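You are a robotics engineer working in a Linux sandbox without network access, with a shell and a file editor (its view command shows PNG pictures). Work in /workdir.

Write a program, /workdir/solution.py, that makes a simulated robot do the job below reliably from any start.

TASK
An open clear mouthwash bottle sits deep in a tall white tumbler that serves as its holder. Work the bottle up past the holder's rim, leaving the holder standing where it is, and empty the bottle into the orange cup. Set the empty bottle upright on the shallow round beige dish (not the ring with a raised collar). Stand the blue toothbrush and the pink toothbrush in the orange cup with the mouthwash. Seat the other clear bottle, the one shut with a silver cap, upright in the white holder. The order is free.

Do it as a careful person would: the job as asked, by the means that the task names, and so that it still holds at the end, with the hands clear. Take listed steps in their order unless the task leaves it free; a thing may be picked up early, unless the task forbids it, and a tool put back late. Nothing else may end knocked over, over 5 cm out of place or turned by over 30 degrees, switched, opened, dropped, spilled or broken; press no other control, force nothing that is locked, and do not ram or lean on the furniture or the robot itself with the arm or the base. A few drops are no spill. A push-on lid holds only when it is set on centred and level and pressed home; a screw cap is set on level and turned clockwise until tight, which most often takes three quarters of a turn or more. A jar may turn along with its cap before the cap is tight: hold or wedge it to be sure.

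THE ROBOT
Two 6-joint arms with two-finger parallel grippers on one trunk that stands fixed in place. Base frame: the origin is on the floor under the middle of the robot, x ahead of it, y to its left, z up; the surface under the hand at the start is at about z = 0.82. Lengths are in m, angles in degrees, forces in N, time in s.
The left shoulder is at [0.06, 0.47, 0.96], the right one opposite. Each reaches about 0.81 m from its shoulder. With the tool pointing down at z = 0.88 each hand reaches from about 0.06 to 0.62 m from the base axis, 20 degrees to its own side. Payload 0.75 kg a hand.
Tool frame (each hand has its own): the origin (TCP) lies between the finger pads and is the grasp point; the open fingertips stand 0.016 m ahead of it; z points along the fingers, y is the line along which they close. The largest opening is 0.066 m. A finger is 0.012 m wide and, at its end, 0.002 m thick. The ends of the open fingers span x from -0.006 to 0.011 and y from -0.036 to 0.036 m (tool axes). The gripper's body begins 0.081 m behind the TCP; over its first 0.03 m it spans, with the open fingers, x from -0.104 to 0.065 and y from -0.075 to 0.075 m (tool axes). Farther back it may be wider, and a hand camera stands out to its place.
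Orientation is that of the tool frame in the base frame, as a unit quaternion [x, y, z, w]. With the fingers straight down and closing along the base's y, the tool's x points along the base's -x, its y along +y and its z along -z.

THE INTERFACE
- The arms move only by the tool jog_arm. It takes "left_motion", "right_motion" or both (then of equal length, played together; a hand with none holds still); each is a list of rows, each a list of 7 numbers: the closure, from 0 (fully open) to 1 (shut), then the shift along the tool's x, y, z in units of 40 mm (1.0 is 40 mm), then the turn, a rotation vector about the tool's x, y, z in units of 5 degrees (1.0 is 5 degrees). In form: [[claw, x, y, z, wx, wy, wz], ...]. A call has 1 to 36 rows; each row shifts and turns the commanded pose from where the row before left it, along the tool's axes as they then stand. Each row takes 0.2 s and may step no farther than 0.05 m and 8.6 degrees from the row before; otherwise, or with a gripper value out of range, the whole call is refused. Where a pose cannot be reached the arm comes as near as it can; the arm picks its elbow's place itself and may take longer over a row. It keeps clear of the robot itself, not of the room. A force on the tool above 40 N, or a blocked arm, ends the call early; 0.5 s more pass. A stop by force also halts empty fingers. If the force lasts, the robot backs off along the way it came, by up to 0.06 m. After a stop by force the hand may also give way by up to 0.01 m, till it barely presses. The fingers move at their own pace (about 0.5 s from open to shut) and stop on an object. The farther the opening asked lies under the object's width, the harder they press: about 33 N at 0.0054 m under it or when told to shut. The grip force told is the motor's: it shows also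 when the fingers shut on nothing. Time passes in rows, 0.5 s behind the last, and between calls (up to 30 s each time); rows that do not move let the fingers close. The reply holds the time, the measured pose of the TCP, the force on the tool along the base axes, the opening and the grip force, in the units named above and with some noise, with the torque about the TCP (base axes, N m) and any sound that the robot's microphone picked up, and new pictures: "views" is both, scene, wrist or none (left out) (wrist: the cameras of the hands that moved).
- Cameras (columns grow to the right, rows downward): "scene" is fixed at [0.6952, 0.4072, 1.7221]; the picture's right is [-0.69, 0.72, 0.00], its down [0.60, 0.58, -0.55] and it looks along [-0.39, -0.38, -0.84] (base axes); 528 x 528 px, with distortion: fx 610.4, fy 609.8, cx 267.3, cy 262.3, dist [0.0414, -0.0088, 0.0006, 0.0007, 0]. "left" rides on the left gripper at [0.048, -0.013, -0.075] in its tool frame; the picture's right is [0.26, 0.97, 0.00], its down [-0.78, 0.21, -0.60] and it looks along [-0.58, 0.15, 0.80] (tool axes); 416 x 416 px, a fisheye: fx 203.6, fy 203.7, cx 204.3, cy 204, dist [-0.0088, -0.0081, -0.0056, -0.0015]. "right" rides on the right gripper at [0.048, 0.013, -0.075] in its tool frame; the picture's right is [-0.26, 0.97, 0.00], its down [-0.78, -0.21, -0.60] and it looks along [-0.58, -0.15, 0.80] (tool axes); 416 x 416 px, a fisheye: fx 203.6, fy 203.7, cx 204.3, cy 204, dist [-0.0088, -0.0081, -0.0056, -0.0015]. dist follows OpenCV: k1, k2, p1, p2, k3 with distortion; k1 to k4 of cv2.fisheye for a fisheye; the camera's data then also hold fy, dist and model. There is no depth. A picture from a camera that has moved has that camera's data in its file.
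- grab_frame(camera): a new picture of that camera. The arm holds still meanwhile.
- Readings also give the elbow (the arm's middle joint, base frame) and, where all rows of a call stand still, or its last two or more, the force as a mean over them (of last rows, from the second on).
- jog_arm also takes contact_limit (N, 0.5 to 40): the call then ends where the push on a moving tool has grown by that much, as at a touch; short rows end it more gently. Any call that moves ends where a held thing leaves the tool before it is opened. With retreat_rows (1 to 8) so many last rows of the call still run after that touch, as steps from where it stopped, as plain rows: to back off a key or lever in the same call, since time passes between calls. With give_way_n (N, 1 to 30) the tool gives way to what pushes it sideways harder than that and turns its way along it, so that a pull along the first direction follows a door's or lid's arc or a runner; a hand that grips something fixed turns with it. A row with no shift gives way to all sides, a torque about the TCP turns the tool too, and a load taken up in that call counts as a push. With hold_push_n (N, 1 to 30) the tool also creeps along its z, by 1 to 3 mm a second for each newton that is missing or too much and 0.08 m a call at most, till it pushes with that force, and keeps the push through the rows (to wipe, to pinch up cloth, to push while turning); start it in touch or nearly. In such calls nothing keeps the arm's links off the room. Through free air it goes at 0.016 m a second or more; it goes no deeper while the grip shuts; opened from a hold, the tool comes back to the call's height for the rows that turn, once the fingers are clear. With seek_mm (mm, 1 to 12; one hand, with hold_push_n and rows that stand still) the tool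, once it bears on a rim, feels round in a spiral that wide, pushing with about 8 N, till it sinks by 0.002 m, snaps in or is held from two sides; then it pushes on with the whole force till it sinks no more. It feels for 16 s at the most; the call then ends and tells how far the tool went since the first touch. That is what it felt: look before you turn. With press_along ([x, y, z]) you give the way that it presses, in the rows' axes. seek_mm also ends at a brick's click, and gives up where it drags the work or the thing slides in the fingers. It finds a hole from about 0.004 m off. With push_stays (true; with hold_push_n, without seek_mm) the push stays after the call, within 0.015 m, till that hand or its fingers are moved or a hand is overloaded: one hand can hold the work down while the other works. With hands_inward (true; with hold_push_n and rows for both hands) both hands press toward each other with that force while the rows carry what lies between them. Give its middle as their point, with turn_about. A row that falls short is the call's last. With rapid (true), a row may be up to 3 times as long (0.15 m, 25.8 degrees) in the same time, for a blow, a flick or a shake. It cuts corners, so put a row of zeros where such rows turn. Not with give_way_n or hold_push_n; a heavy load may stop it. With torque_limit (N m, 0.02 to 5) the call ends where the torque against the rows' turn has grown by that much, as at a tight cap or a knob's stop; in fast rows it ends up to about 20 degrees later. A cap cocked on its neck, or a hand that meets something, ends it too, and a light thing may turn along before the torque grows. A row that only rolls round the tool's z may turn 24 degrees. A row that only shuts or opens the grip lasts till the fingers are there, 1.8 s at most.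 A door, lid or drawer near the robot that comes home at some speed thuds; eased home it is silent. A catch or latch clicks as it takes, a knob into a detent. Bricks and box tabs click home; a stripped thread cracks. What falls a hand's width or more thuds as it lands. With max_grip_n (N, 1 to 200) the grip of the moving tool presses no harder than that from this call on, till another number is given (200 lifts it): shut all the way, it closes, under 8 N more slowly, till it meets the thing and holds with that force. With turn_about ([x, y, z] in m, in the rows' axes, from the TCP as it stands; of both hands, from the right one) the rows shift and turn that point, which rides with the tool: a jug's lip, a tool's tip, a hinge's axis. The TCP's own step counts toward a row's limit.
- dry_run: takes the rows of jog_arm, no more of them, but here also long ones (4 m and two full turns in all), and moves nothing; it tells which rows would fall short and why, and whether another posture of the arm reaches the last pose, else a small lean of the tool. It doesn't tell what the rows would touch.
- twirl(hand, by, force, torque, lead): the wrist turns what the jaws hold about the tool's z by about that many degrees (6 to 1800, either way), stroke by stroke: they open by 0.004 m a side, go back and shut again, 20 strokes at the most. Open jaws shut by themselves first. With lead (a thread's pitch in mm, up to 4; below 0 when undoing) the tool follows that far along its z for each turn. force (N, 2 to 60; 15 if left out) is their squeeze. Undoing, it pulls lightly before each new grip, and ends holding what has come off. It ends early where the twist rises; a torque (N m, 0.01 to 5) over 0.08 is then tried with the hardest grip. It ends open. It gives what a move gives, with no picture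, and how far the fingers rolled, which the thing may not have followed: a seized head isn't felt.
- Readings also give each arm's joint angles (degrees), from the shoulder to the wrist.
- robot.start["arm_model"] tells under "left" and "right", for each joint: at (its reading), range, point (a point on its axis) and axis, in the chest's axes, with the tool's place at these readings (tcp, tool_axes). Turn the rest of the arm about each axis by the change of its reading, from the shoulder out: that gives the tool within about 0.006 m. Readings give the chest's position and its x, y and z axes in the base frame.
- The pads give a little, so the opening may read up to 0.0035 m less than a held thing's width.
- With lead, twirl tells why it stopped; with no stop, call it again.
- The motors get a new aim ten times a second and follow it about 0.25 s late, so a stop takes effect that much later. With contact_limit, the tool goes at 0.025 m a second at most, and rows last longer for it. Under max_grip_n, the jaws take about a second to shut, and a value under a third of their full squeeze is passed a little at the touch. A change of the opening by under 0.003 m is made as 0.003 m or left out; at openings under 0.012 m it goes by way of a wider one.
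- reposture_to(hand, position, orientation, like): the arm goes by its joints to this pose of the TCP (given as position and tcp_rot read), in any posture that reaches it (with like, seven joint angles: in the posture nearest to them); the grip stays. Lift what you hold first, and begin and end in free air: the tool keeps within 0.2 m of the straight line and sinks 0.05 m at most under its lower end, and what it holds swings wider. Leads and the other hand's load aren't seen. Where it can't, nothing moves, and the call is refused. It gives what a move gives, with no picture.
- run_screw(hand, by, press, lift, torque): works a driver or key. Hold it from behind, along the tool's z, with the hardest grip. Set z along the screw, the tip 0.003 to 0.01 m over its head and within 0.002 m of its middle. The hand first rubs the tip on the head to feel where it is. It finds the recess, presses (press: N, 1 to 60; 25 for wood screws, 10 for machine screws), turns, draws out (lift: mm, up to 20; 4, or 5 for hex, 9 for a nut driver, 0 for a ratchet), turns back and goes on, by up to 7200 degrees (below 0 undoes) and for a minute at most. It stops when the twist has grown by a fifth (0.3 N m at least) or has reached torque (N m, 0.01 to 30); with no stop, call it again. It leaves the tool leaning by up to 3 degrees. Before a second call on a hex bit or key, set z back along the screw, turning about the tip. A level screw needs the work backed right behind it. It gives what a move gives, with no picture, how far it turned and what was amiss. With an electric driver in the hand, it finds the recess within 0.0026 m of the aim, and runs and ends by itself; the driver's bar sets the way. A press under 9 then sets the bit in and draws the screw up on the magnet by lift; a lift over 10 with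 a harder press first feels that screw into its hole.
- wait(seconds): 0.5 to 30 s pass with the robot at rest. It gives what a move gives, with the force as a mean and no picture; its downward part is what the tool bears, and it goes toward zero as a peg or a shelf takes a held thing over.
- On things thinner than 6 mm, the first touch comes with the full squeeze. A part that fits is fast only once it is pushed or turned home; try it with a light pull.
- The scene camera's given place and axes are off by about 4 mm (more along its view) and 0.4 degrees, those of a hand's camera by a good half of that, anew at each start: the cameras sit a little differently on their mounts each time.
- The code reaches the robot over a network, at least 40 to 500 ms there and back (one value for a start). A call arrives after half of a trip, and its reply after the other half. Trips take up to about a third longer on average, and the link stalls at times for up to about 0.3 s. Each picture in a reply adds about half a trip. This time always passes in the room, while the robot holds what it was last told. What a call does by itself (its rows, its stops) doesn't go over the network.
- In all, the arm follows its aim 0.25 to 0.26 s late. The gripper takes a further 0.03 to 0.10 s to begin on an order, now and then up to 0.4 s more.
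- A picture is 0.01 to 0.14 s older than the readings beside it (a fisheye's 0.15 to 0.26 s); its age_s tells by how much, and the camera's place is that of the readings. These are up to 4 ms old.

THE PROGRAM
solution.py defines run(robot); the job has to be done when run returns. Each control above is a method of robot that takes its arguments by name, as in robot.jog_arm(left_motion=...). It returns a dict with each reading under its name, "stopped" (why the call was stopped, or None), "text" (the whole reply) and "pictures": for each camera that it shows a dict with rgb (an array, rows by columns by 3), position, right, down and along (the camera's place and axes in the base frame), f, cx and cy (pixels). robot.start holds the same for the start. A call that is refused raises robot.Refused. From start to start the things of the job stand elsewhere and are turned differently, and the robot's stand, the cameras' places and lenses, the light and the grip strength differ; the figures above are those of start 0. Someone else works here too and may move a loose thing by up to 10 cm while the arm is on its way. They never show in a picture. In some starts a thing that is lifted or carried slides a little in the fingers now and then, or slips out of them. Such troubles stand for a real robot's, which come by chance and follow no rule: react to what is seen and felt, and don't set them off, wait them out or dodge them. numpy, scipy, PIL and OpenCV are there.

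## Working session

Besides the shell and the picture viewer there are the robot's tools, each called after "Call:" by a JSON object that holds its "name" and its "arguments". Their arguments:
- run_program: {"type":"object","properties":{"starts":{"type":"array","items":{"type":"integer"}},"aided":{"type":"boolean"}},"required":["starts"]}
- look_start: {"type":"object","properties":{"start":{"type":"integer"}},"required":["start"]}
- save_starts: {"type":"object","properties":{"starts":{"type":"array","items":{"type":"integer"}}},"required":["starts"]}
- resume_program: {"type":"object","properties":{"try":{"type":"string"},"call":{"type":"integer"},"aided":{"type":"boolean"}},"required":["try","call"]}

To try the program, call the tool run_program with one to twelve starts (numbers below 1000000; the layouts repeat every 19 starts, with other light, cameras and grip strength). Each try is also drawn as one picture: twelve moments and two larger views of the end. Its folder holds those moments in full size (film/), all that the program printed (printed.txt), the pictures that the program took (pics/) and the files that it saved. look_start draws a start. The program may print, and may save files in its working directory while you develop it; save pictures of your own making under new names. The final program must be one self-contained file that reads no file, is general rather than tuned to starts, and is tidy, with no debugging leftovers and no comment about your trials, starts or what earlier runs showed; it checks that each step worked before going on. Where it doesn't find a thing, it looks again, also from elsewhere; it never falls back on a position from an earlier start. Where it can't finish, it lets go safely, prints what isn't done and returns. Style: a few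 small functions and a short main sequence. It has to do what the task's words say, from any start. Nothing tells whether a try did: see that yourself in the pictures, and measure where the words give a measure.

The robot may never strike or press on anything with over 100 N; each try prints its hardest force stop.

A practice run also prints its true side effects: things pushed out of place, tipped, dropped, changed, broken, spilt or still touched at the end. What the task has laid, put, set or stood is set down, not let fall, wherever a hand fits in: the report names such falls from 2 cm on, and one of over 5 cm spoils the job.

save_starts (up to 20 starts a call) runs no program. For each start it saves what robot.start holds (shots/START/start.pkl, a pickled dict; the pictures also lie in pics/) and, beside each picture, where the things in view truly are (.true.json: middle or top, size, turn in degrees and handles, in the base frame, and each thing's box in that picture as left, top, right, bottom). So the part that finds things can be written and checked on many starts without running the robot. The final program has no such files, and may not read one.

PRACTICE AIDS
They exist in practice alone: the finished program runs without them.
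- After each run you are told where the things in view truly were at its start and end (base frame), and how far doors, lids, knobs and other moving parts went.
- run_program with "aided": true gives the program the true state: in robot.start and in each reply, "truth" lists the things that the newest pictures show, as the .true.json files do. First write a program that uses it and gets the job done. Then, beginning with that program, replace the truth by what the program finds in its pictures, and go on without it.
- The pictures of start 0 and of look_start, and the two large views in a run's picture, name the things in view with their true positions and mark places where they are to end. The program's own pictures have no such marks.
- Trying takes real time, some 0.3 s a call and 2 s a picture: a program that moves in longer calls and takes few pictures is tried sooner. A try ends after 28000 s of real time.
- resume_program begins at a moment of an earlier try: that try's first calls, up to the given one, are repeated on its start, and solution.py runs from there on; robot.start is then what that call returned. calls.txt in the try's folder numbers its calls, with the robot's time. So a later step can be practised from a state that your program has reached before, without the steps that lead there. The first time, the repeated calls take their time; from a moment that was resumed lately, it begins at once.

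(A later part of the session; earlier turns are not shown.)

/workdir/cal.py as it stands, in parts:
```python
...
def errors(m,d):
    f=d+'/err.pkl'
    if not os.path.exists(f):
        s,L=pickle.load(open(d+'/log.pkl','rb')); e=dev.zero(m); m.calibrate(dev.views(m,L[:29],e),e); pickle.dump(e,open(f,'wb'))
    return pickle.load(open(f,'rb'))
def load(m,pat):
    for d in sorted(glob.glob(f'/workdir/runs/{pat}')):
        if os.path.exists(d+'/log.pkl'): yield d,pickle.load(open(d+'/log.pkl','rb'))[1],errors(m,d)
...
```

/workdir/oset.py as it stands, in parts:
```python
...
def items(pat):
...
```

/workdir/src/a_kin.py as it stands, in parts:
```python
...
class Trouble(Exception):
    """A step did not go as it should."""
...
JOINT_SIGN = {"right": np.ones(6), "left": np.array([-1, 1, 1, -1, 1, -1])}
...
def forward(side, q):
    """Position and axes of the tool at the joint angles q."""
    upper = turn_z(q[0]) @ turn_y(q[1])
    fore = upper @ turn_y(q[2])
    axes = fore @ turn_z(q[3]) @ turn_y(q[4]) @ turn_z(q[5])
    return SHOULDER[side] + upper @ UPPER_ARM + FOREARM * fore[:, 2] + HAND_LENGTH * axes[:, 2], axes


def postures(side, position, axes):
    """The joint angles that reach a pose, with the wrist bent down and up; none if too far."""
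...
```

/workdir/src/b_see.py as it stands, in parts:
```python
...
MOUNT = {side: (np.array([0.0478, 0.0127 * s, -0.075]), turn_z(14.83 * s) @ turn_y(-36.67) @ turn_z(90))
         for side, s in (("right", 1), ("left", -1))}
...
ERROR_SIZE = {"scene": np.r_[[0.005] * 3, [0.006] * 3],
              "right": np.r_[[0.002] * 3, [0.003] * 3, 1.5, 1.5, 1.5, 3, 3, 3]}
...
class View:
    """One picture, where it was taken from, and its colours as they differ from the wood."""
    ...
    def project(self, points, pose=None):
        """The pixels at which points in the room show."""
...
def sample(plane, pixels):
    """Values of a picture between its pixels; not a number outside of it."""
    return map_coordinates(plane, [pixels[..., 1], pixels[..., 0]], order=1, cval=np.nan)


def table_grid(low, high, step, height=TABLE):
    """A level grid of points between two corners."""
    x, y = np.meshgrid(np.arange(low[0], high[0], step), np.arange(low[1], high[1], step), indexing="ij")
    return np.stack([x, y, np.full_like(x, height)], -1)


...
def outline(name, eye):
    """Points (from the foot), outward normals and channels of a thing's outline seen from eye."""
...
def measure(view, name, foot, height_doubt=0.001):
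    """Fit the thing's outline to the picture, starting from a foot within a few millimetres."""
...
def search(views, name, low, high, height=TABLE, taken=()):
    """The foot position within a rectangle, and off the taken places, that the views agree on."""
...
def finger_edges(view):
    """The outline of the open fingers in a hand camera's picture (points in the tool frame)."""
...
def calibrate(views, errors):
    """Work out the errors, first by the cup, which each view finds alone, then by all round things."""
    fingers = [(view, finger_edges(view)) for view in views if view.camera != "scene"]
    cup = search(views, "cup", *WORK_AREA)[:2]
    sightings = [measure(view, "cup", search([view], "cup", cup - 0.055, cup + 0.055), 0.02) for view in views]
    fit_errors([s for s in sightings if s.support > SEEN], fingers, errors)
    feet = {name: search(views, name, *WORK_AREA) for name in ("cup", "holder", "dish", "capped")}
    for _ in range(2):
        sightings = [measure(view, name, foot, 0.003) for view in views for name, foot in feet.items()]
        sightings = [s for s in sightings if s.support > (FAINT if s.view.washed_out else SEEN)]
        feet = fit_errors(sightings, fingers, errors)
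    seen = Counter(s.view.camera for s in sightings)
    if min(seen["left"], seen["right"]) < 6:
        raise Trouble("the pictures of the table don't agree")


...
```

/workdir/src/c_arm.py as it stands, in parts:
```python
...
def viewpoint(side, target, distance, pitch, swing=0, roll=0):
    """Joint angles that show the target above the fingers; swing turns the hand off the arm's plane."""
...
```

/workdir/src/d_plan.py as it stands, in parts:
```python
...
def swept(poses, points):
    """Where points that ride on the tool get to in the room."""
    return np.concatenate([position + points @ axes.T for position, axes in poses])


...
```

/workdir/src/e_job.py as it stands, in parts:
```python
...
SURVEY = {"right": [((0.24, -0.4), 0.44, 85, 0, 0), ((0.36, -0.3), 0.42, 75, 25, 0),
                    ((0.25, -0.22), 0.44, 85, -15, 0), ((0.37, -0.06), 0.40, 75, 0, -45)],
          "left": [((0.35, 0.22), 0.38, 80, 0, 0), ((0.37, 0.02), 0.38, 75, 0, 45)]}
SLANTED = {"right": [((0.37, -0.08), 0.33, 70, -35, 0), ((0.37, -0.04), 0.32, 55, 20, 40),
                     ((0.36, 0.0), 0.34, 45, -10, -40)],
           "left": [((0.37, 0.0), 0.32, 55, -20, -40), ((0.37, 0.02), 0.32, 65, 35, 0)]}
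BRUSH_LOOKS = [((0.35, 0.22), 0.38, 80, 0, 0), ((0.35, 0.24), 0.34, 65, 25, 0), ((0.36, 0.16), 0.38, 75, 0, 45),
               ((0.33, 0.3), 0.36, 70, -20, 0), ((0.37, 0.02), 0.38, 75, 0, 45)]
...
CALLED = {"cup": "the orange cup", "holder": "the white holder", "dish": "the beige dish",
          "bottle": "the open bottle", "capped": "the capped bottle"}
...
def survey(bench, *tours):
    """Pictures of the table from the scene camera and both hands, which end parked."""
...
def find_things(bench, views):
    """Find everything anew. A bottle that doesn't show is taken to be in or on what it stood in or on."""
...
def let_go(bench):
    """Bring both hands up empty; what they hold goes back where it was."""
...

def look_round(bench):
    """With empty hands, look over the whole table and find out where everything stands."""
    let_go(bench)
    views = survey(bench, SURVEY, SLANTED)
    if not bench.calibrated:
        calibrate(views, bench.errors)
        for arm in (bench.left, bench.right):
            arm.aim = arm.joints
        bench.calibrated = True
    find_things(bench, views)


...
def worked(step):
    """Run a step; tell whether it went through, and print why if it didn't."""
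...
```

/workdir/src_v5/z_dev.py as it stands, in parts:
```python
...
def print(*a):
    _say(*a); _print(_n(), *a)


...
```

View /workdir/v/s315.png

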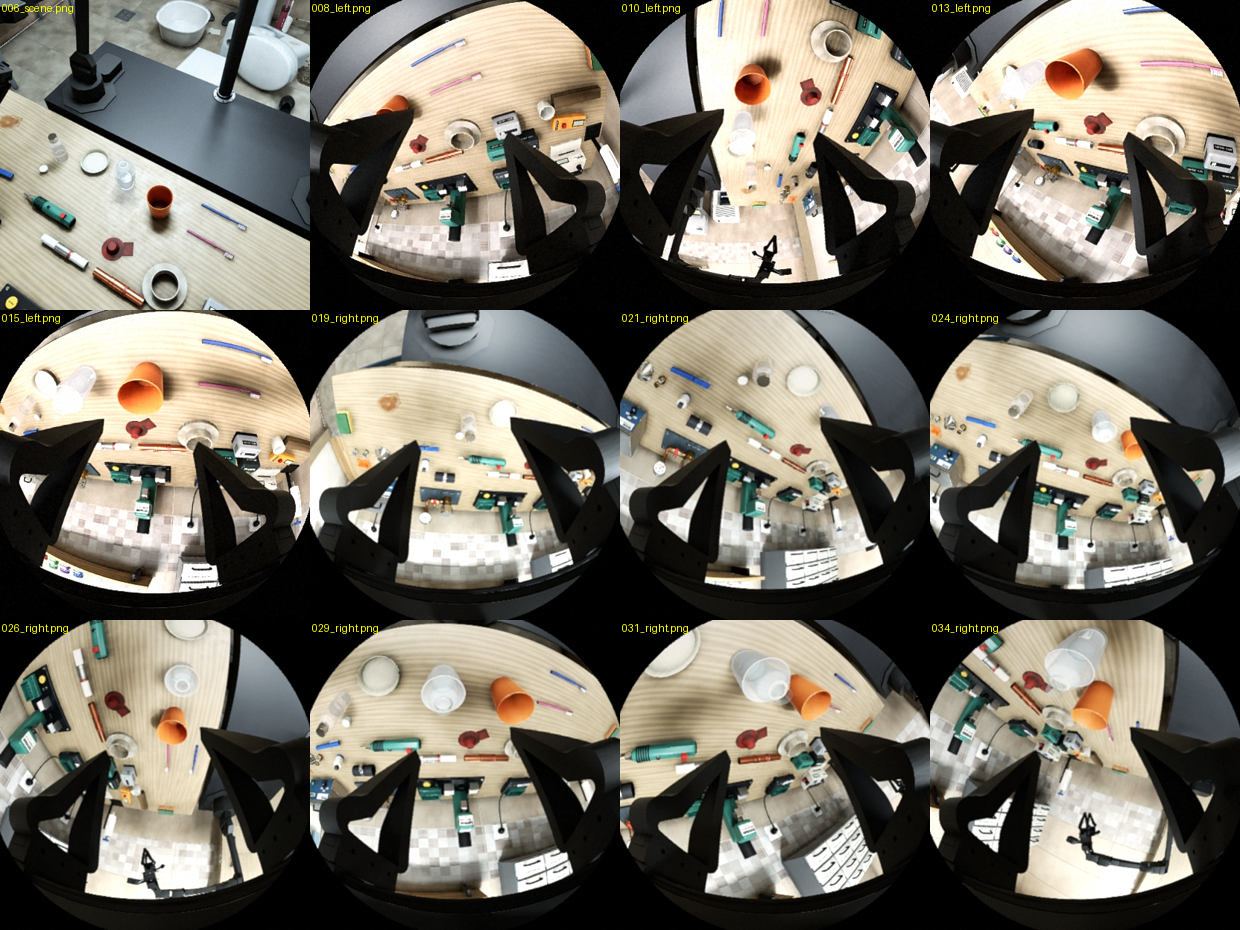

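```bash
cd /workdir && cat > picviews.py <<'E'
"""Views rebuilt from a try's pics folder (no log needed)."""
import glob,json,numpy as np
from PIL import Image
from scipy.spatial.transform import Rotation
def reply(m,p):
    j=json.load(open(p[:-3]+'json')); cam=p.split('_')[-1][:-4]
    pic=dict(j,rgb=np.array(Image.open(p).convert('RGB'))); pic.setdefault('model','opencv'); r={'pictures':{cam:pic}}
    if cam!='scene':
        A=Rotation.from_matrix(np.column_stack([j['right'],j['down'],j['along']])).as_matrix(); eye,ax=m.MOUNT[cam]
        T=A@ax.T; pos=np.array(j['position'])-T@eye
        q=max(m.postures(cam,pos,T),key=m.joint_room)
        r.update({cam+'_position':pos,cam+'_tcp_rot':Rotation.from_matrix(T).as_quat(),cam+'_joint angles':np.insert(q*m.JOINT_SIGN[cam],2,0)})
    return r,cam
def views(m,d,errors,a=3,b=15):
    return [m.View(*reply(m,p),errors) for p in sorted(glob.glob(d+'/pics/*.png'))[a:b]]
E
cat > t51.py <<'E'
import sys,numpy as np,fake,picviews
np.set_printoptions(precision=2,suppress=True,linewidth=200)
m=fake.load(); 
for d in sys.argv[1:]:
    E={c:np.zeros(len(s)) for c,s in m.ERROR_SIZE.items()}; V=picviews.views(m,'runs/'+d,E)
    try: m.calibrate(V,E); print(d,'ok')
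    except m.Trouble as t: print(d,t)
    print('left',E['left'][6:],'right',E['right'][6:])
    feet={n:m.search(V,n,*m.WORK_AREA) for n in("cup","holder","dish","capped")}
    print({n:f[:2].round(3).tolist() for n,f in feet.items()})
    for v in V: print(v.camera[0],f'sat {np.mean(v.rgb.min(axis=2)>245):.2f} red {np.mean(v.rgb[...,0]>250):.2f}',v.wood,[round(float(m.measure(v,n,f,.003).support),2) for n,f in feet.items()])
E
python t51.py 029_start315; cat cal.py | head -40
```

```text
029_start315 the pictures of the table don't agree
left [ 0.64  0.24 -0.25 -0.49 -0.7  -0.54] right [ 0.33 -0.51  0.39  0.17 -2.92 -3.59]
{'cup': [0.346, 0.024], 'holder': [0.326, -0.12], 'dish': [0.31, -0.26], 'capped': [0.354, -0.372]}
s sat 0.00 red 0.00 [1.   1.   0.93] [1.0, 0.61, 0.63, 0.97]
l sat 0.01 red 0.11 [1.   0.91 0.8 ] [0.46, 0.04, 0.1, 0.0]
l sat 0.04 red 0.19 [1.   0.93 0.82] [1.0, 0.54, 0.48, 0.33]
l sat 0.04 red 0.22 [1.   0.94 0.83] [0.98, 0.4, 0.22, 0.42]
l sat 0.05 red 0.23 [1.   0.92 0.8 ] [0.82, 0.46, 0.58, 0.67]
r sat 0.04 red 0.11 [1.   0.96 0.85] [0.0, 0.0, 0.81, 0.69]
r sat 0.01 red 0.02 [1.   0.95 0.83] [0.0, 0.3, 0.88, 0.97]
r sat 0.02 red 0.03 [1.   0.94 0.81] [0.61, 0.82, 0.9, 0.81]
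r sat 0.02 red 0.03 [1.   0.94 0.82] [0.96, 0.93, 0.41, 0.0]
r sat 0.02 red 0.02 [1.   0.94 0.82] [1.0, 0.87, 0.99, 0.81]
r sat 0.02 red 0.01 [1.   0.94 0.81] [0.81, 0.69, 0.48, 0.0]
r sat 0.02 red 0.05 [1.   0.94 0.81] [0.95, 0.76, 0.0, 0.0]
"""errors of a run, cached"""
import glob,os,pickle,dev,numpy as np
def errors(m,d):
    f=d+'/err.pkl'
    if not os.path.exists(f):
        s,L=pickle.load(open(d+'/log.pkl','rb')); e=dev.zero(m); m.calibrate(dev.views(m,L[:29],e),e); pickle.dump(e,open(f,'wb'))
    return pickle.load(open(f,'rb'))
def load(m,pat):
    for d in sorted(glob.glob(f'/workdir/runs/{pat}')):
        if os.path.exists(d+'/log.pkl'): yield d,pickle.load(open(d+'/log.pkl','rb'))[1],errors(m,d)
def true(L,i,name):
    for n,k,r in L[:i][::-1]:
        for t in (r.get('truth',[]) if isinstance(r,dict) else []):
            if t['name']==name and 'centre' in t and 'size' in t: return t
```

View /workdir/v/pc029.png

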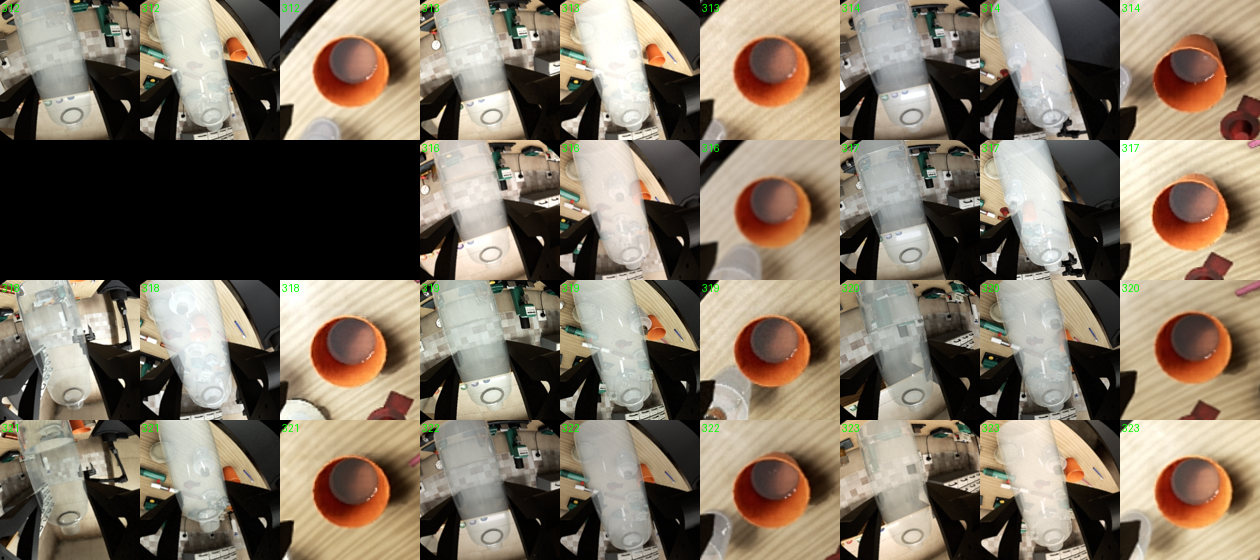

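```bash
cd /workdir && cat > t52.py <<'E'
import sys,glob,itertools,numpy as np,fake,picviews,dev
m=fake.load(); T=[dev.feet(n) for n in range(19)]
E={c:np.zeros(len(s)) for c,s in m.ERROR_SIZE.items()}; V=picviews.views(m,'runs/029_start312',E)
def rate(side,look):
    v=[v for v in V if v.camera==side][0]; blind=np.isnan(v.channels[0]).astype(float)
    try: q=m.viewpoint(side,np.r_[look[0],m.TABLE+.04],*look[1:])
    except m.Trouble: return None
    v.joints=q; out=[]
    for name in('cup','holder','dish','capped'):
        s=[]
        for t in T:
            pts=m.outline(name,v.pose()[0]-t[name])[0]+t[name]
            s.append(np.mean(np.nan_to_num(m.sample(blind,v.project(pts)),nan=1)<.5))
        out.append(np.mean(np.array(s)>.85))
    pose=m.forward(side,q); low=m.swept([pose],np.vstack([m.HAND,m.FINGERS]))[:,2].min()-m.TABLE
    return np.round(out,2).tolist(),round(low,3),q.round().tolist()
for side in('left','right'):
    for look in m.SURVEY[side]+m.SLANTED[side]: print('now',side,look,*rate(side,look))
for side,targets in(('left',[(.35,.08),(.35,.03)]),('right',[(.34,-.28),(.35,-.12),(.36,0.0)])):
    for tg in targets:
        res=[(look,r) for look in itertools.product([tg],[.36],(60,75),(-30,0,30),(-45,0,45)) if (r:=rate(side,look)) and r[1]>.19]
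        for look,r in sorted(res,key=lambda x:-(3*x[1][0][0]*(side=='left')+sum(x[1][0])))[:6 if side=='left' else 3]: print(side,look,*r)
E
python t52.py
```

```text
now left ((0.35, 0.22), 0.38, 80, 0, 0) [0.26, 0.0, 0.0, 0.05] 0.311 [-38.0, -15.0, 90.0, -0.0, 95.0, 3.0]
now left ((0.37, 0.02), 0.38, 75, 0, 45) [0.89, 1.0, 1.0, 1.0] 0.301 [-51.0, 13.0, 58.0, -1.0, 94.0, 49.0]
now left ((0.37, 0.0), 0.32, 55, -20, -40) [0.95, 0.95, 0.95, 0.58] 0.195 [-40.0, -6.0, 107.0, -25.0, 52.0, 7.0]
now left ((0.37, 0.02), 0.32, 65, 35, 0) [1.0, 0.58, 0.63, 0.53] 0.233 [-71.0, 6.0, 85.0, 20.0, 74.0, -53.0]
now right ((0.24, -0.4), 0.44, 85, 0, 0) [0.0, 0.0, 0.05, 0.47] 0.375 [14.0, -38.0, 92.0, 1.0, 121.0, -7.0]
now right ((0.36, -0.3), 0.42, 75, 25, 0) [0.0, 0.0, 0.95, 0.84] 0.339 [6.0, -24.0, 93.0, 11.0, 101.0, -46.0]
now right ((0.25, -0.22), 0.44, 85, -15, 0) [0.16, 0.42, 1.0, 1.0] 0.375 [55.0, -18.0, 79.0, -2.0, 115.0, 17.0]
now right ((0.37, -0.06), 0.4, 75, 0, -45) [0.84, 1.0, 0.26, 0.26] 0.32 [48.0, 5.0, 65.0, 1.0, 95.0, -50.0]
now right ((0.37, -0.08), 0.33, 70, -35, 0) [0.63, 1.0, 1.0, 0.89] 0.25 [65.0, 0.0, 87.0, -15.0, 80.0, 50.0]
now right ((0.37, -0.04), 0.32, 55, 20, 40) [0.84, 1.0, 0.84, 0.26] 0.195 [36.0, -12.0, 113.0, 26.0, 53.0, -9.0]
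now right ((0.36, 0.0), 0.34, 45, -10, -40) [0.79, 1.0, 0.21, 0.26] 0.187 [66.0, -22.0, 128.0, -24.0, 33.0, -6.0]
left ((0.35, 0.08), 0.36, 60, -30, 45) [1.0, 1.0, 1.0, 1.0] 0.248 [-26.0, -7.0, 97.0, -26.0, 75.0, 105.0]
left ((0.35, 0.08), 0.36, 60, 0, 45) [1.0, 1.0, 1.0, 1.0] 0.248 [-47.0, -22.0, 111.0, -4.0, 62.0, 52.0]
left ((0.35, 0.08), 0.36, 75, 0, 45) [1.0, 1.0, 1.0, 1.0] 0.283 [-49.0, 0.0, 78.0, -1.0, 87.0, 49.0]
left ((0.35, 0.08), 0.36, 75, -30, 0) [1.0, 1.0, 1.0, 0.84] 0.285 [-40.0, 4.0, 74.0, -10.0, 90.0, 42.0]
left ((0.35, 0.08), 0.36, 60, -30, 0) [1.0, 1.0, 0.95, 0.84] 0.252 [-26.0, -11.0, 102.0, -26.0, 74.0, 62.0]
left ((0.35, 0.08), 0.36, 75, -30, 45) [1.0, 1.0, 0.53, 1.0] 0.283 [-40.0, 9.0, 68.0, -10.0, 93.0, 86.0]
left ((0.35, 0.03), 0.36, 60, -30, 45) [0.95, 1.0, 1.0, 1.0] 0.248 [-33.0, -0.0, 89.0, -25.0, 75.0, 102.0]
left ((0.35, 0.03), 0.36, 60, 0, 45) [0.95, 1.0, 1.0, 1.0] 0.248 [-51.0, -15.0, 104.0, -3.0, 61.0, 51.0]
left ((0.35, 0.03), 0.36, 75, 0, 45) [0.95, 1.0, 1.0, 1.0] 0.283 [-53.0, 9.0, 67.0, -1.0, 89.0, 49.0]
left ((0.35, 0.03), 0.36, 60, 0, -45) [1.0, 1.0, 0.84, 0.79] 0.239 [-58.0, -18.0, 108.0, 1.0, 59.0, -47.0]
left ((0.35, 0.03), 0.36, 60, -30, 0) [0.89, 1.0, 1.0, 0.84] 0.252 [-32.0, -4.0, 94.0, -25.0, 73.0, 59.0]
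left ((0.35, 0.03), 0.36, 75, -30, 0) [0.89, 1.0, 1.0, 0.84] 0.285 [-45.0, 13.0, 63.0, -10.0, 93.0, 40.0]
right ((0.34, -0.28), 0.36, 60, 30, -45) [1.0, 1.0, 1.0, 0.95] 0.248 [-12.0, -30.0, 116.0, 29.0, 87.0, -121.0]
right ((0.34, -0.28), 0.36, 75, 30, -45) [1.0, 1.0, 1.0, 0.89] 0.283 [14.0, -19.0, 98.0, 12.0, 91.0, -94.0]
right ((0.34, -0.28), 0.36, 60, 0, -45) [0.79, 1.0, 1.0, 0.89] 0.248 [18.0, -51.0, 127.0, 8.0, 75.0, -61.0]
right ((0.35, -0.12), 0.36, 60, 0, 45) [0.89, 1.0, 1.0, 0.95] 0.239 [53.0, -32.0, 119.0, -1.0, 63.0, 48.0]
right ((0.35, -0.12), 0.36, 75, 0, 45) [0.84, 1.0, 1.0, 1.0] 0.279 [52.0, -9.0, 90.0, -0.0, 84.0, 47.0]
right ((0.35, -0.12), 0.36, 60, -30, 0) [0.58, 1.0, 1.0, 1.0] 0.252 [78.0, -20.0, 110.0, -26.0, 75.0, 62.0]
right ((0.36, 0.0), 0.36, 60, -30, 0) [0.89, 1.0, 1.0, 0.47] 0.252 [77.0, -2.0, 93.0, -24.0, 71.0, 54.0]
right ((0.36, 0.0), 0.36, 60, 0, 45) [0.95, 1.0, 0.89, 0.47] 0.239 [59.0, -12.0, 103.0, -1.0, 59.0, 47.0]
right ((0.36, 0.0), 0.36, 75, -30, 0) [0.89, 1.0, 1.0, 0.42] 0.285 [66.0, 16.0, 58.0, -9.0, 94.0, 37.0]
```

```bash
cd /workdir && cat > t53.py <<'E'
import sys,glob,numpy as np,fake,picviews
from collections import Counter
m=fake.load(); got=[]
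f=m.fit_errors
def g(s,*a): got.append(Counter(x.view.camera for x in s)); return f(s,*a)
m.fit_errors=g
for d in sorted(glob.glob('runs/02[29]_*')):
    E={c:np.zeros(len(s)) for c,s in m.ERROR_SIZE.items()}; V=picviews.views(m,d,E)
    try: m.calibrate(V,E)
    except m.Trouble: pass
    red=lambda c:np.mean([np.mean(v.rgb[...,0]>250) for v in V if v.camera==c])
    print(d[-3:],f"L{got[-1]['left']} R{got[-1]['right']} ({red('left'):.2f} {red('right'):.2f})",end='; ',flush=True)
E
timeout 560 python t53.py
```

```text
300 L10 R18 (0.02 0.02); 301 L11 R16 (0.00 0.00); 302 L7 R18 (0.00 0.03); 303 L7 R19 (0.00 0.00); 304 L8 R17 (0.00 0.00); 305 L12 R16 (0.00 0.00); 306 L7 R18 (0.03 0.04); 307 L8 R17 (0.00 0.01); 308 L9 R20 (0.00 0.00); 309 L12 R17 (0.00 0.00); 310 L8 R22 (0.01 0.02); 311 L11 R20 (0.00 0.00); 312 L11 R16 (0.01 0.00); 313 L9 R18 (0.02 0.06); 314 L7 R16 (0.00 0.00); 315 L5 R18 (0.19 0.04); 316 L12 R18 (0.00 0.02); 317 L8 R18 (0.04 0.00); 318 L12 R20 (0.01 0.02); 319 L9 R18 (0.01 0.00); 320 L11 R16 (0.00 0.00); 321 L8 R18 (0.00 0.00); 
```

```bash
cd /workdir && rm -rf src_v6 && cp -r src src_v6 && python - <<'E'
def sub(path, pairs):
    s=open(path).read()
    for a,b in pairs:
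        assert s.count(a)==1,(path,a,s.count(a))
        s=s.replace(a,b)
    open(path,'w').write(s)
sub('src/e_job.py',[
('BRUSH_LOOKS = [','''ELSEWHERE = {"right": [((0.34, -0.28), 0.36, 75, 30, -45), ((0.35, -0.12), 0.36, 60, 0, 45),
                       ((0.36, 0.0), 0.36, 60, -30, 0)],
             "left": [((0.35, 0.08), 0.36, 60, -30, 45), ((0.35, 0.08), 0.36, 75, -30, 0),
                      ((0.35, 0.08), 0.36, 60, 0, 45), ((0.35, 0.03), 0.36, 60, 0, -45)]}
BRUSH_LOOKS = ['''),
('''def look_round(bench):
    """With empty hands, look over the whole table and find out where everything stands."""
    let_go(bench)
    views = survey(bench, SURVEY, SLANTED)
    if not bench.calibrated:
        calibrate(views, bench.errors)
        for arm in (bench.left, bench.right):
            arm.aim = arm.joints
        bench.calibrated = True
    find_things(bench, views)
''','''def take_stock(bench, views):
    """Find the things in these views, and before that the robot's errors if they are not yet known."""
    if not bench.calibrated:
        calibrate(views, bench.errors)
        for arm in (bench.left, bench.right):
            arm.aim = arm.joints
        bench.calibrated = True
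    find_things(bench, views)


def look_round(bench):
    """With empty hands, look over the whole table, and from further places if that isn't enough."""
    let_go(bench)
    views = survey(bench, SURVEY, SLANTED)
    if not worked(partial(take_stock, bench, views)) or len(bench.feet) < len(CALLED):
        take_stock(bench, views + survey(bench, ELSEWHERE))
''')])
sub('src/b_see.py',[
('''    fingers = [(view, finger_edges(view)) for view in views if view.camera != "scene"]
''','''    errors.update({camera: np.zeros(len(size)) for camera, size in ERROR_SIZE.items()})
    fingers = [(view, finger_edges(view)) for view in views if view.camera != "scene"]
'''),
('''raise Trouble("the pictures of the table don't agree")''','''raise Trouble("a hand's camera shows too little of the things")''')])
E
./build.sh && python smoke.py 11
```

```text
1338 solution.py
11 156; 
```

Call:
{"name": "save_starts", "arguments": {"starts": [500,501,502,503,504,505,506,507,508,509,510,511,512,513,514,515,516,517,518,519]}}

```text
shots/500: start.pkl, pics/000_scene.true.json, pics/000_right.true.json, pics/000_left.true.json
shots/501: start.pkl, pics/000_scene.true.json, pics/000_right.true.json, pics/000_left.true.json
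shots/502: start.pkl, pics/000_scene.true.json, pics/000_right.true.json, pics/000_left.true.json
shots/503: start.pkl, pics/000_scene.true.json, pics/000_right.true.json, pics/000_left.true.json
shots/504: start.pkl, pics/000_scene.true.json, pics/000_right.true.json, pics/000_left.true.json
shots/505: start.pkl, pics/000_scene.true.json, pics/000_right.true.json, pics/000_left.true.json
shots/506: start.pkl, pics/000_scene.true.json, pics/000_right.true.json, pics/000_left.true.json
shots/507: start.pkl, pics/000_scene.true.json, pics/000_right.true.json, pics/000_left.true.json
shots/508: start.pkl, pics/000_scene.true.json, pics/000_right.true.json, pics/000_left.true.json
shots/509: start.pkl, pics/000_scene.true.json, pics/000_right.true.json, pics/000_left.true.json
shots/510: start.pkl, pics/000_scene.true.json, pics/000_right.true.json, pics/000_left.true.json
shots/511: start.pkl, pics/000_scene.true.json, pics/000_right.true.json, pics/000_left.true.json
shots/512: start.pkl, pics/000_scene.true.json, pics/000_right.true.json, pics/000_left.true.json
shots/513: start.pkl, pics/000_scene.true.json, pics/000_right.true.json, pics/000_left.true.json
shots/514: start.pkl, pics/000_scene.true.json, pics/000_right.true.json, pics/000_left.true.json
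shots/515: start.pkl, pics/000_scene.true.json, pics/000_right.true.json, pics/000_left.true.json
shots/516: start.pkl, pics/000_scene.true.json, pics/000_right.true.json, pics/000_left.true.json
shots/517: start.pkl, pics/000_scene.true.json, pics/000_right.true.json, pics/000_left.true.json
shots/518: start.pkl, pics/000_scene.true.json, pics/000_right.true.json, pics/000_left.true.json
shots/519: start.pkl, pics/000_scene.true.json, pics/000_right.true.json, pics/000_left.true.json
```

Call:
{"name": "save_starts", "arguments": {"starts": [520,521,522,523,524,525,526,527,528,529,530,531,532,533,534,535,536,537,538,539]}}

```text
shots/520: start.pkl, pics/000_scene.true.json, pics/000_right.true.json, pics/000_left.true.json
shots/521: start.pkl, pics/000_scene.true.json, pics/000_right.true.json, pics/000_left.true.json
shots/522: start.pkl, pics/000_scene.true.json, pics/000_right.true.json, pics/000_left.true.json
shots/523: start.pkl, pics/000_scene.true.json, pics/000_right.true.json, pics/000_left.true.json
shots/524: start.pkl, pics/000_scene.true.json, pics/000_right.true.json, pics/000_left.true.json
shots/525: start.pkl, pics/000_scene.true.json, pics/000_right.true.json, pics/000_left.true.json
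shots/526: start.pkl, pics/000_scene.true.json, pics/000_right.true.json, pics/000_left.true.json
shots/527: start.pkl, pics/000_scene.true.json, pics/000_right.true.json, pics/000_left.true.json
shots/528: start.pkl, pics/000_scene.true.json, pics/000_right.true.json, pics/000_left.true.json
shots/529: start.pkl, pics/000_scene.true.json, pics/000_right.true.json, pics/000_left.true.json
shots/530: start.pkl, pics/000_scene.true.json, pics/000_right.true.json, pics/000_left.true.json
shots/531: start.pkl, pics/000_scene.true.json, pics/000_right.true.json, pics/000_left.true.json
shots/532: start.pkl, pics/000_scene.true.json, pics/000_right.true.json, pics/000_left.true.json
shots/533: start.pkl, pics/000_scene.true.json, pics/000_right.true.json, pics/000_left.true.json
shots/534: start.pkl, pics/000_scene.true.json, pics/000_right.true.json, pics/000_left.true.json
shots/535: start.pkl, pics/000_scene.true.json, pics/000_right.true.json, pics/000_left.true.json
shots/536: start.pkl, pics/000_scene.true.json, pics/000_right.true.json, pics/000_left.true.json
shots/537: start.pkl, pics/000_scene.true.json, pics/000_right.true.json, pics/000_left.true.json
shots/538: start.pkl, pics/000_scene.true.json, pics/000_right.true.json, pics/000_left.true.json
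shots/539: start.pkl, pics/000_scene.true.json, pics/000_right.true.json, pics/000_left.true.json
```

Call:
{"name": "save_starts", "arguments": {"starts": [540,541,542,543,544,545,546,547,548,549,550,551,552,553,554,555,556,557,558,559]}}

```text
shots/540: start.pkl, pics/000_scene.true.json, pics/000_right.true.json, pics/000_left.true.json
shots/541: start.pkl, pics/000_scene.true.json, pics/000_right.true.json, pics/000_left.true.json
shots/542: start.pkl, pics/000_scene.true.json, pics/000_right.true.json, pics/000_left.true.json
shots/543: start.pkl, pics/000_scene.true.json, pics/000_right.true.json, pics/000_left.true.json
shots/544: start.pkl, pics/000_scene.true.json, pics/000_right.true.json, pics/000_left.true.json
shots/545: start.pkl, pics/000_scene.true.json, pics/000_right.true.json, pics/000_left.true.json
shots/546: start.pkl, pics/000_scene.true.json, pics/000_right.true.json, pics/000_left.true.json
shots/547: start.pkl, pics/000_scene.true.json, pics/000_right.true.json, pics/000_left.true.json
shots/548: start.pkl, pics/000_scene.true.json, pics/000_right.true.json, pics/000_left.true.json
shots/549: start.pkl, pics/000_scene.true.json, pics/000_right.true.json, pics/000_left.true.json
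shots/550: start.pkl, pics/000_scene.true.json, pics/000_right.true.json, pics/000_left.true.json
shots/551: start.pkl, pics/000_scene.true.json, pics/000_right.true.json, pics/000_left.true.json
shots/552: start.pkl, pics/000_scene.true.json, pics/000_right.true.json, pics/000_left.true.json
shots/553: start.pkl, pics/000_scene.true.json, pics/000_right.true.json, pics/000_left.true.json
shots/554: start.pkl, pics/000_scene.true.json, pics/000_right.true.json, pics/000_left.true.json
shots/555: start.pkl, pics/000_scene.true.json, pics/000_right.true.json, pics/000_left.true.json
shots/556: start.pkl, pics/000_scene.true.json, pics/000_right.true.json, pics/000_left.true.json
shots/557: start.pkl, pics/000_scene.true.json, pics/000_right.true.json, pics/000_left.true.json
shots/558: start.pkl, pics/000_scene.true.json, pics/000_right.true.json, pics/000_left.true.json
shots/559: start.pkl, pics/000_scene.true.json, pics/000_right.true.json, pics/000_left.true.json
```

```bash
cd /workdir && cat > t54.py <<'E'
import glob,numpy as np,cv2,fake,picviews
m=fake.load(); rows=[]
dirs=[d for d in glob.glob('shots/*') if d.split('/')[1].isdigit()]+glob.glob('runs/02[029]_*')
E={c:np.zeros(len(s)) for c,s in m.ERROR_SIZE.items()}
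for d in dirs:
    n=int(d.split('/')[1].split('start')[-1])
    for cam in('left','right','scene'):
        p=d+f'/pics/000_{cam}.png'
        try: v=m.View(*picviews.reply(m,p),E)
        except Exception as e: continue
        spots=v.project(m.table_grid(*m.WORK_AREA,.008)); w=np.array([m.sample(pl,spots) for pl in cv2.split(v.rgb)]); w=w[:,(w[0]>50)&(w[0]>w[2]*.9)]
        g=v.picture['rgb'].astype(np.float32).mean(2); e=lambda s:np.percentile(np.abs(cv2.Laplacian(cv2.GaussianBlur(g,(0,0),s),cv2.CV_32F)),99)
        rows.append((cam,n,np.percentile(w[1],60),np.mean(v.rgb[...,0]>250),np.mean(v.rgb.min(2)>245),v.wood[1],v.wood[2],e(.7)/e(2)))
for cam in('left','right','scene'):
    R=[r for r in rows if r[0]==cam]; print(cam,len(R))
    for k,name in((3,'red clipped'),(4,'white'),(2,'level'),(6,'blue/red'),(7,'sharp')):
        S=sorted(R,key=lambda r:r[k]); f=lambda s:' '.join(f'{r[1]}:{r[k]:.2f}' if k!=2 else f'{r[1]}:{r[k]:.0f}' for r in s)
        print(' ',name,'| low',f(S[:4]) if k not in(3,4) else '','| high',f(S[::-1][:6]) if k!=7 else '')
E
python t54.py 2>&1 | tail -20
```

```text
left 156
  red clipped | low  | high 315:0.14 218:0.13 229:0.13 533:0.09 61:0.08 14:0.08
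  white | low  | high 66:0.04 218:0.04 315:0.02 229:0.02 61:0.01 547:0.01
  level | low 530:140 535:142 504:142 15:142 | high 229:235 218:232 315:231 66:229 540:220 226:219
  blue/red | low 536:0.61 321:0.61 520:0.63 556:0.64 | high 540:0.90 66:0.88 510:0.87 532:0.85 225:0.85 226:0.84
  sharp | low 505:2.56 224:2.73 520:2.75 518:2.75 | high 
right 156
  red clipped | low  | high 33:0.44 543:0.22 62:0.18 51:0.12 224:0.10 505:0.08
  white | low  | high 33:0.32 51:0.04 10:0.01 64:0.01 558:0.01 232:0.01
  level | low 217:126 321:137 322:141 554:147 | high 33:255 51:237 316:219 540:216 558:214 64:214
  blue/red | low 304:0.59 515:0.61 536:0.61 543:0.62 | high 33:0.93 6:0.88 226:0.86 510:0.85 205:0.85 215:0.84
  sharp | low 14:2.60 302:2.61 213:2.71 501:2.74 | high 
scene 156
  red clipped | low  | high 526:0.16 512:0.15 204:0.10 502:0.09 62:0.07 306:0.07
  white | low  | high 526:0.06 512:0.04 204:0.04 220:0.02 227:0.02 62:0.02
  level | low 556:135 4:142 322:142 536:145 | high 526:239 512:235 204:227 62:218 11:215 220:214
  blue/red | low 556:0.55 545:0.59 536:0.61 535:0.61 | high 215:0.92 312:0.92 315:0.90 221:0.87 1:0.87 226:0.86
  sharp | low 229:3.65 232:3.66 525:3.68 214:3.70 | high 
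```

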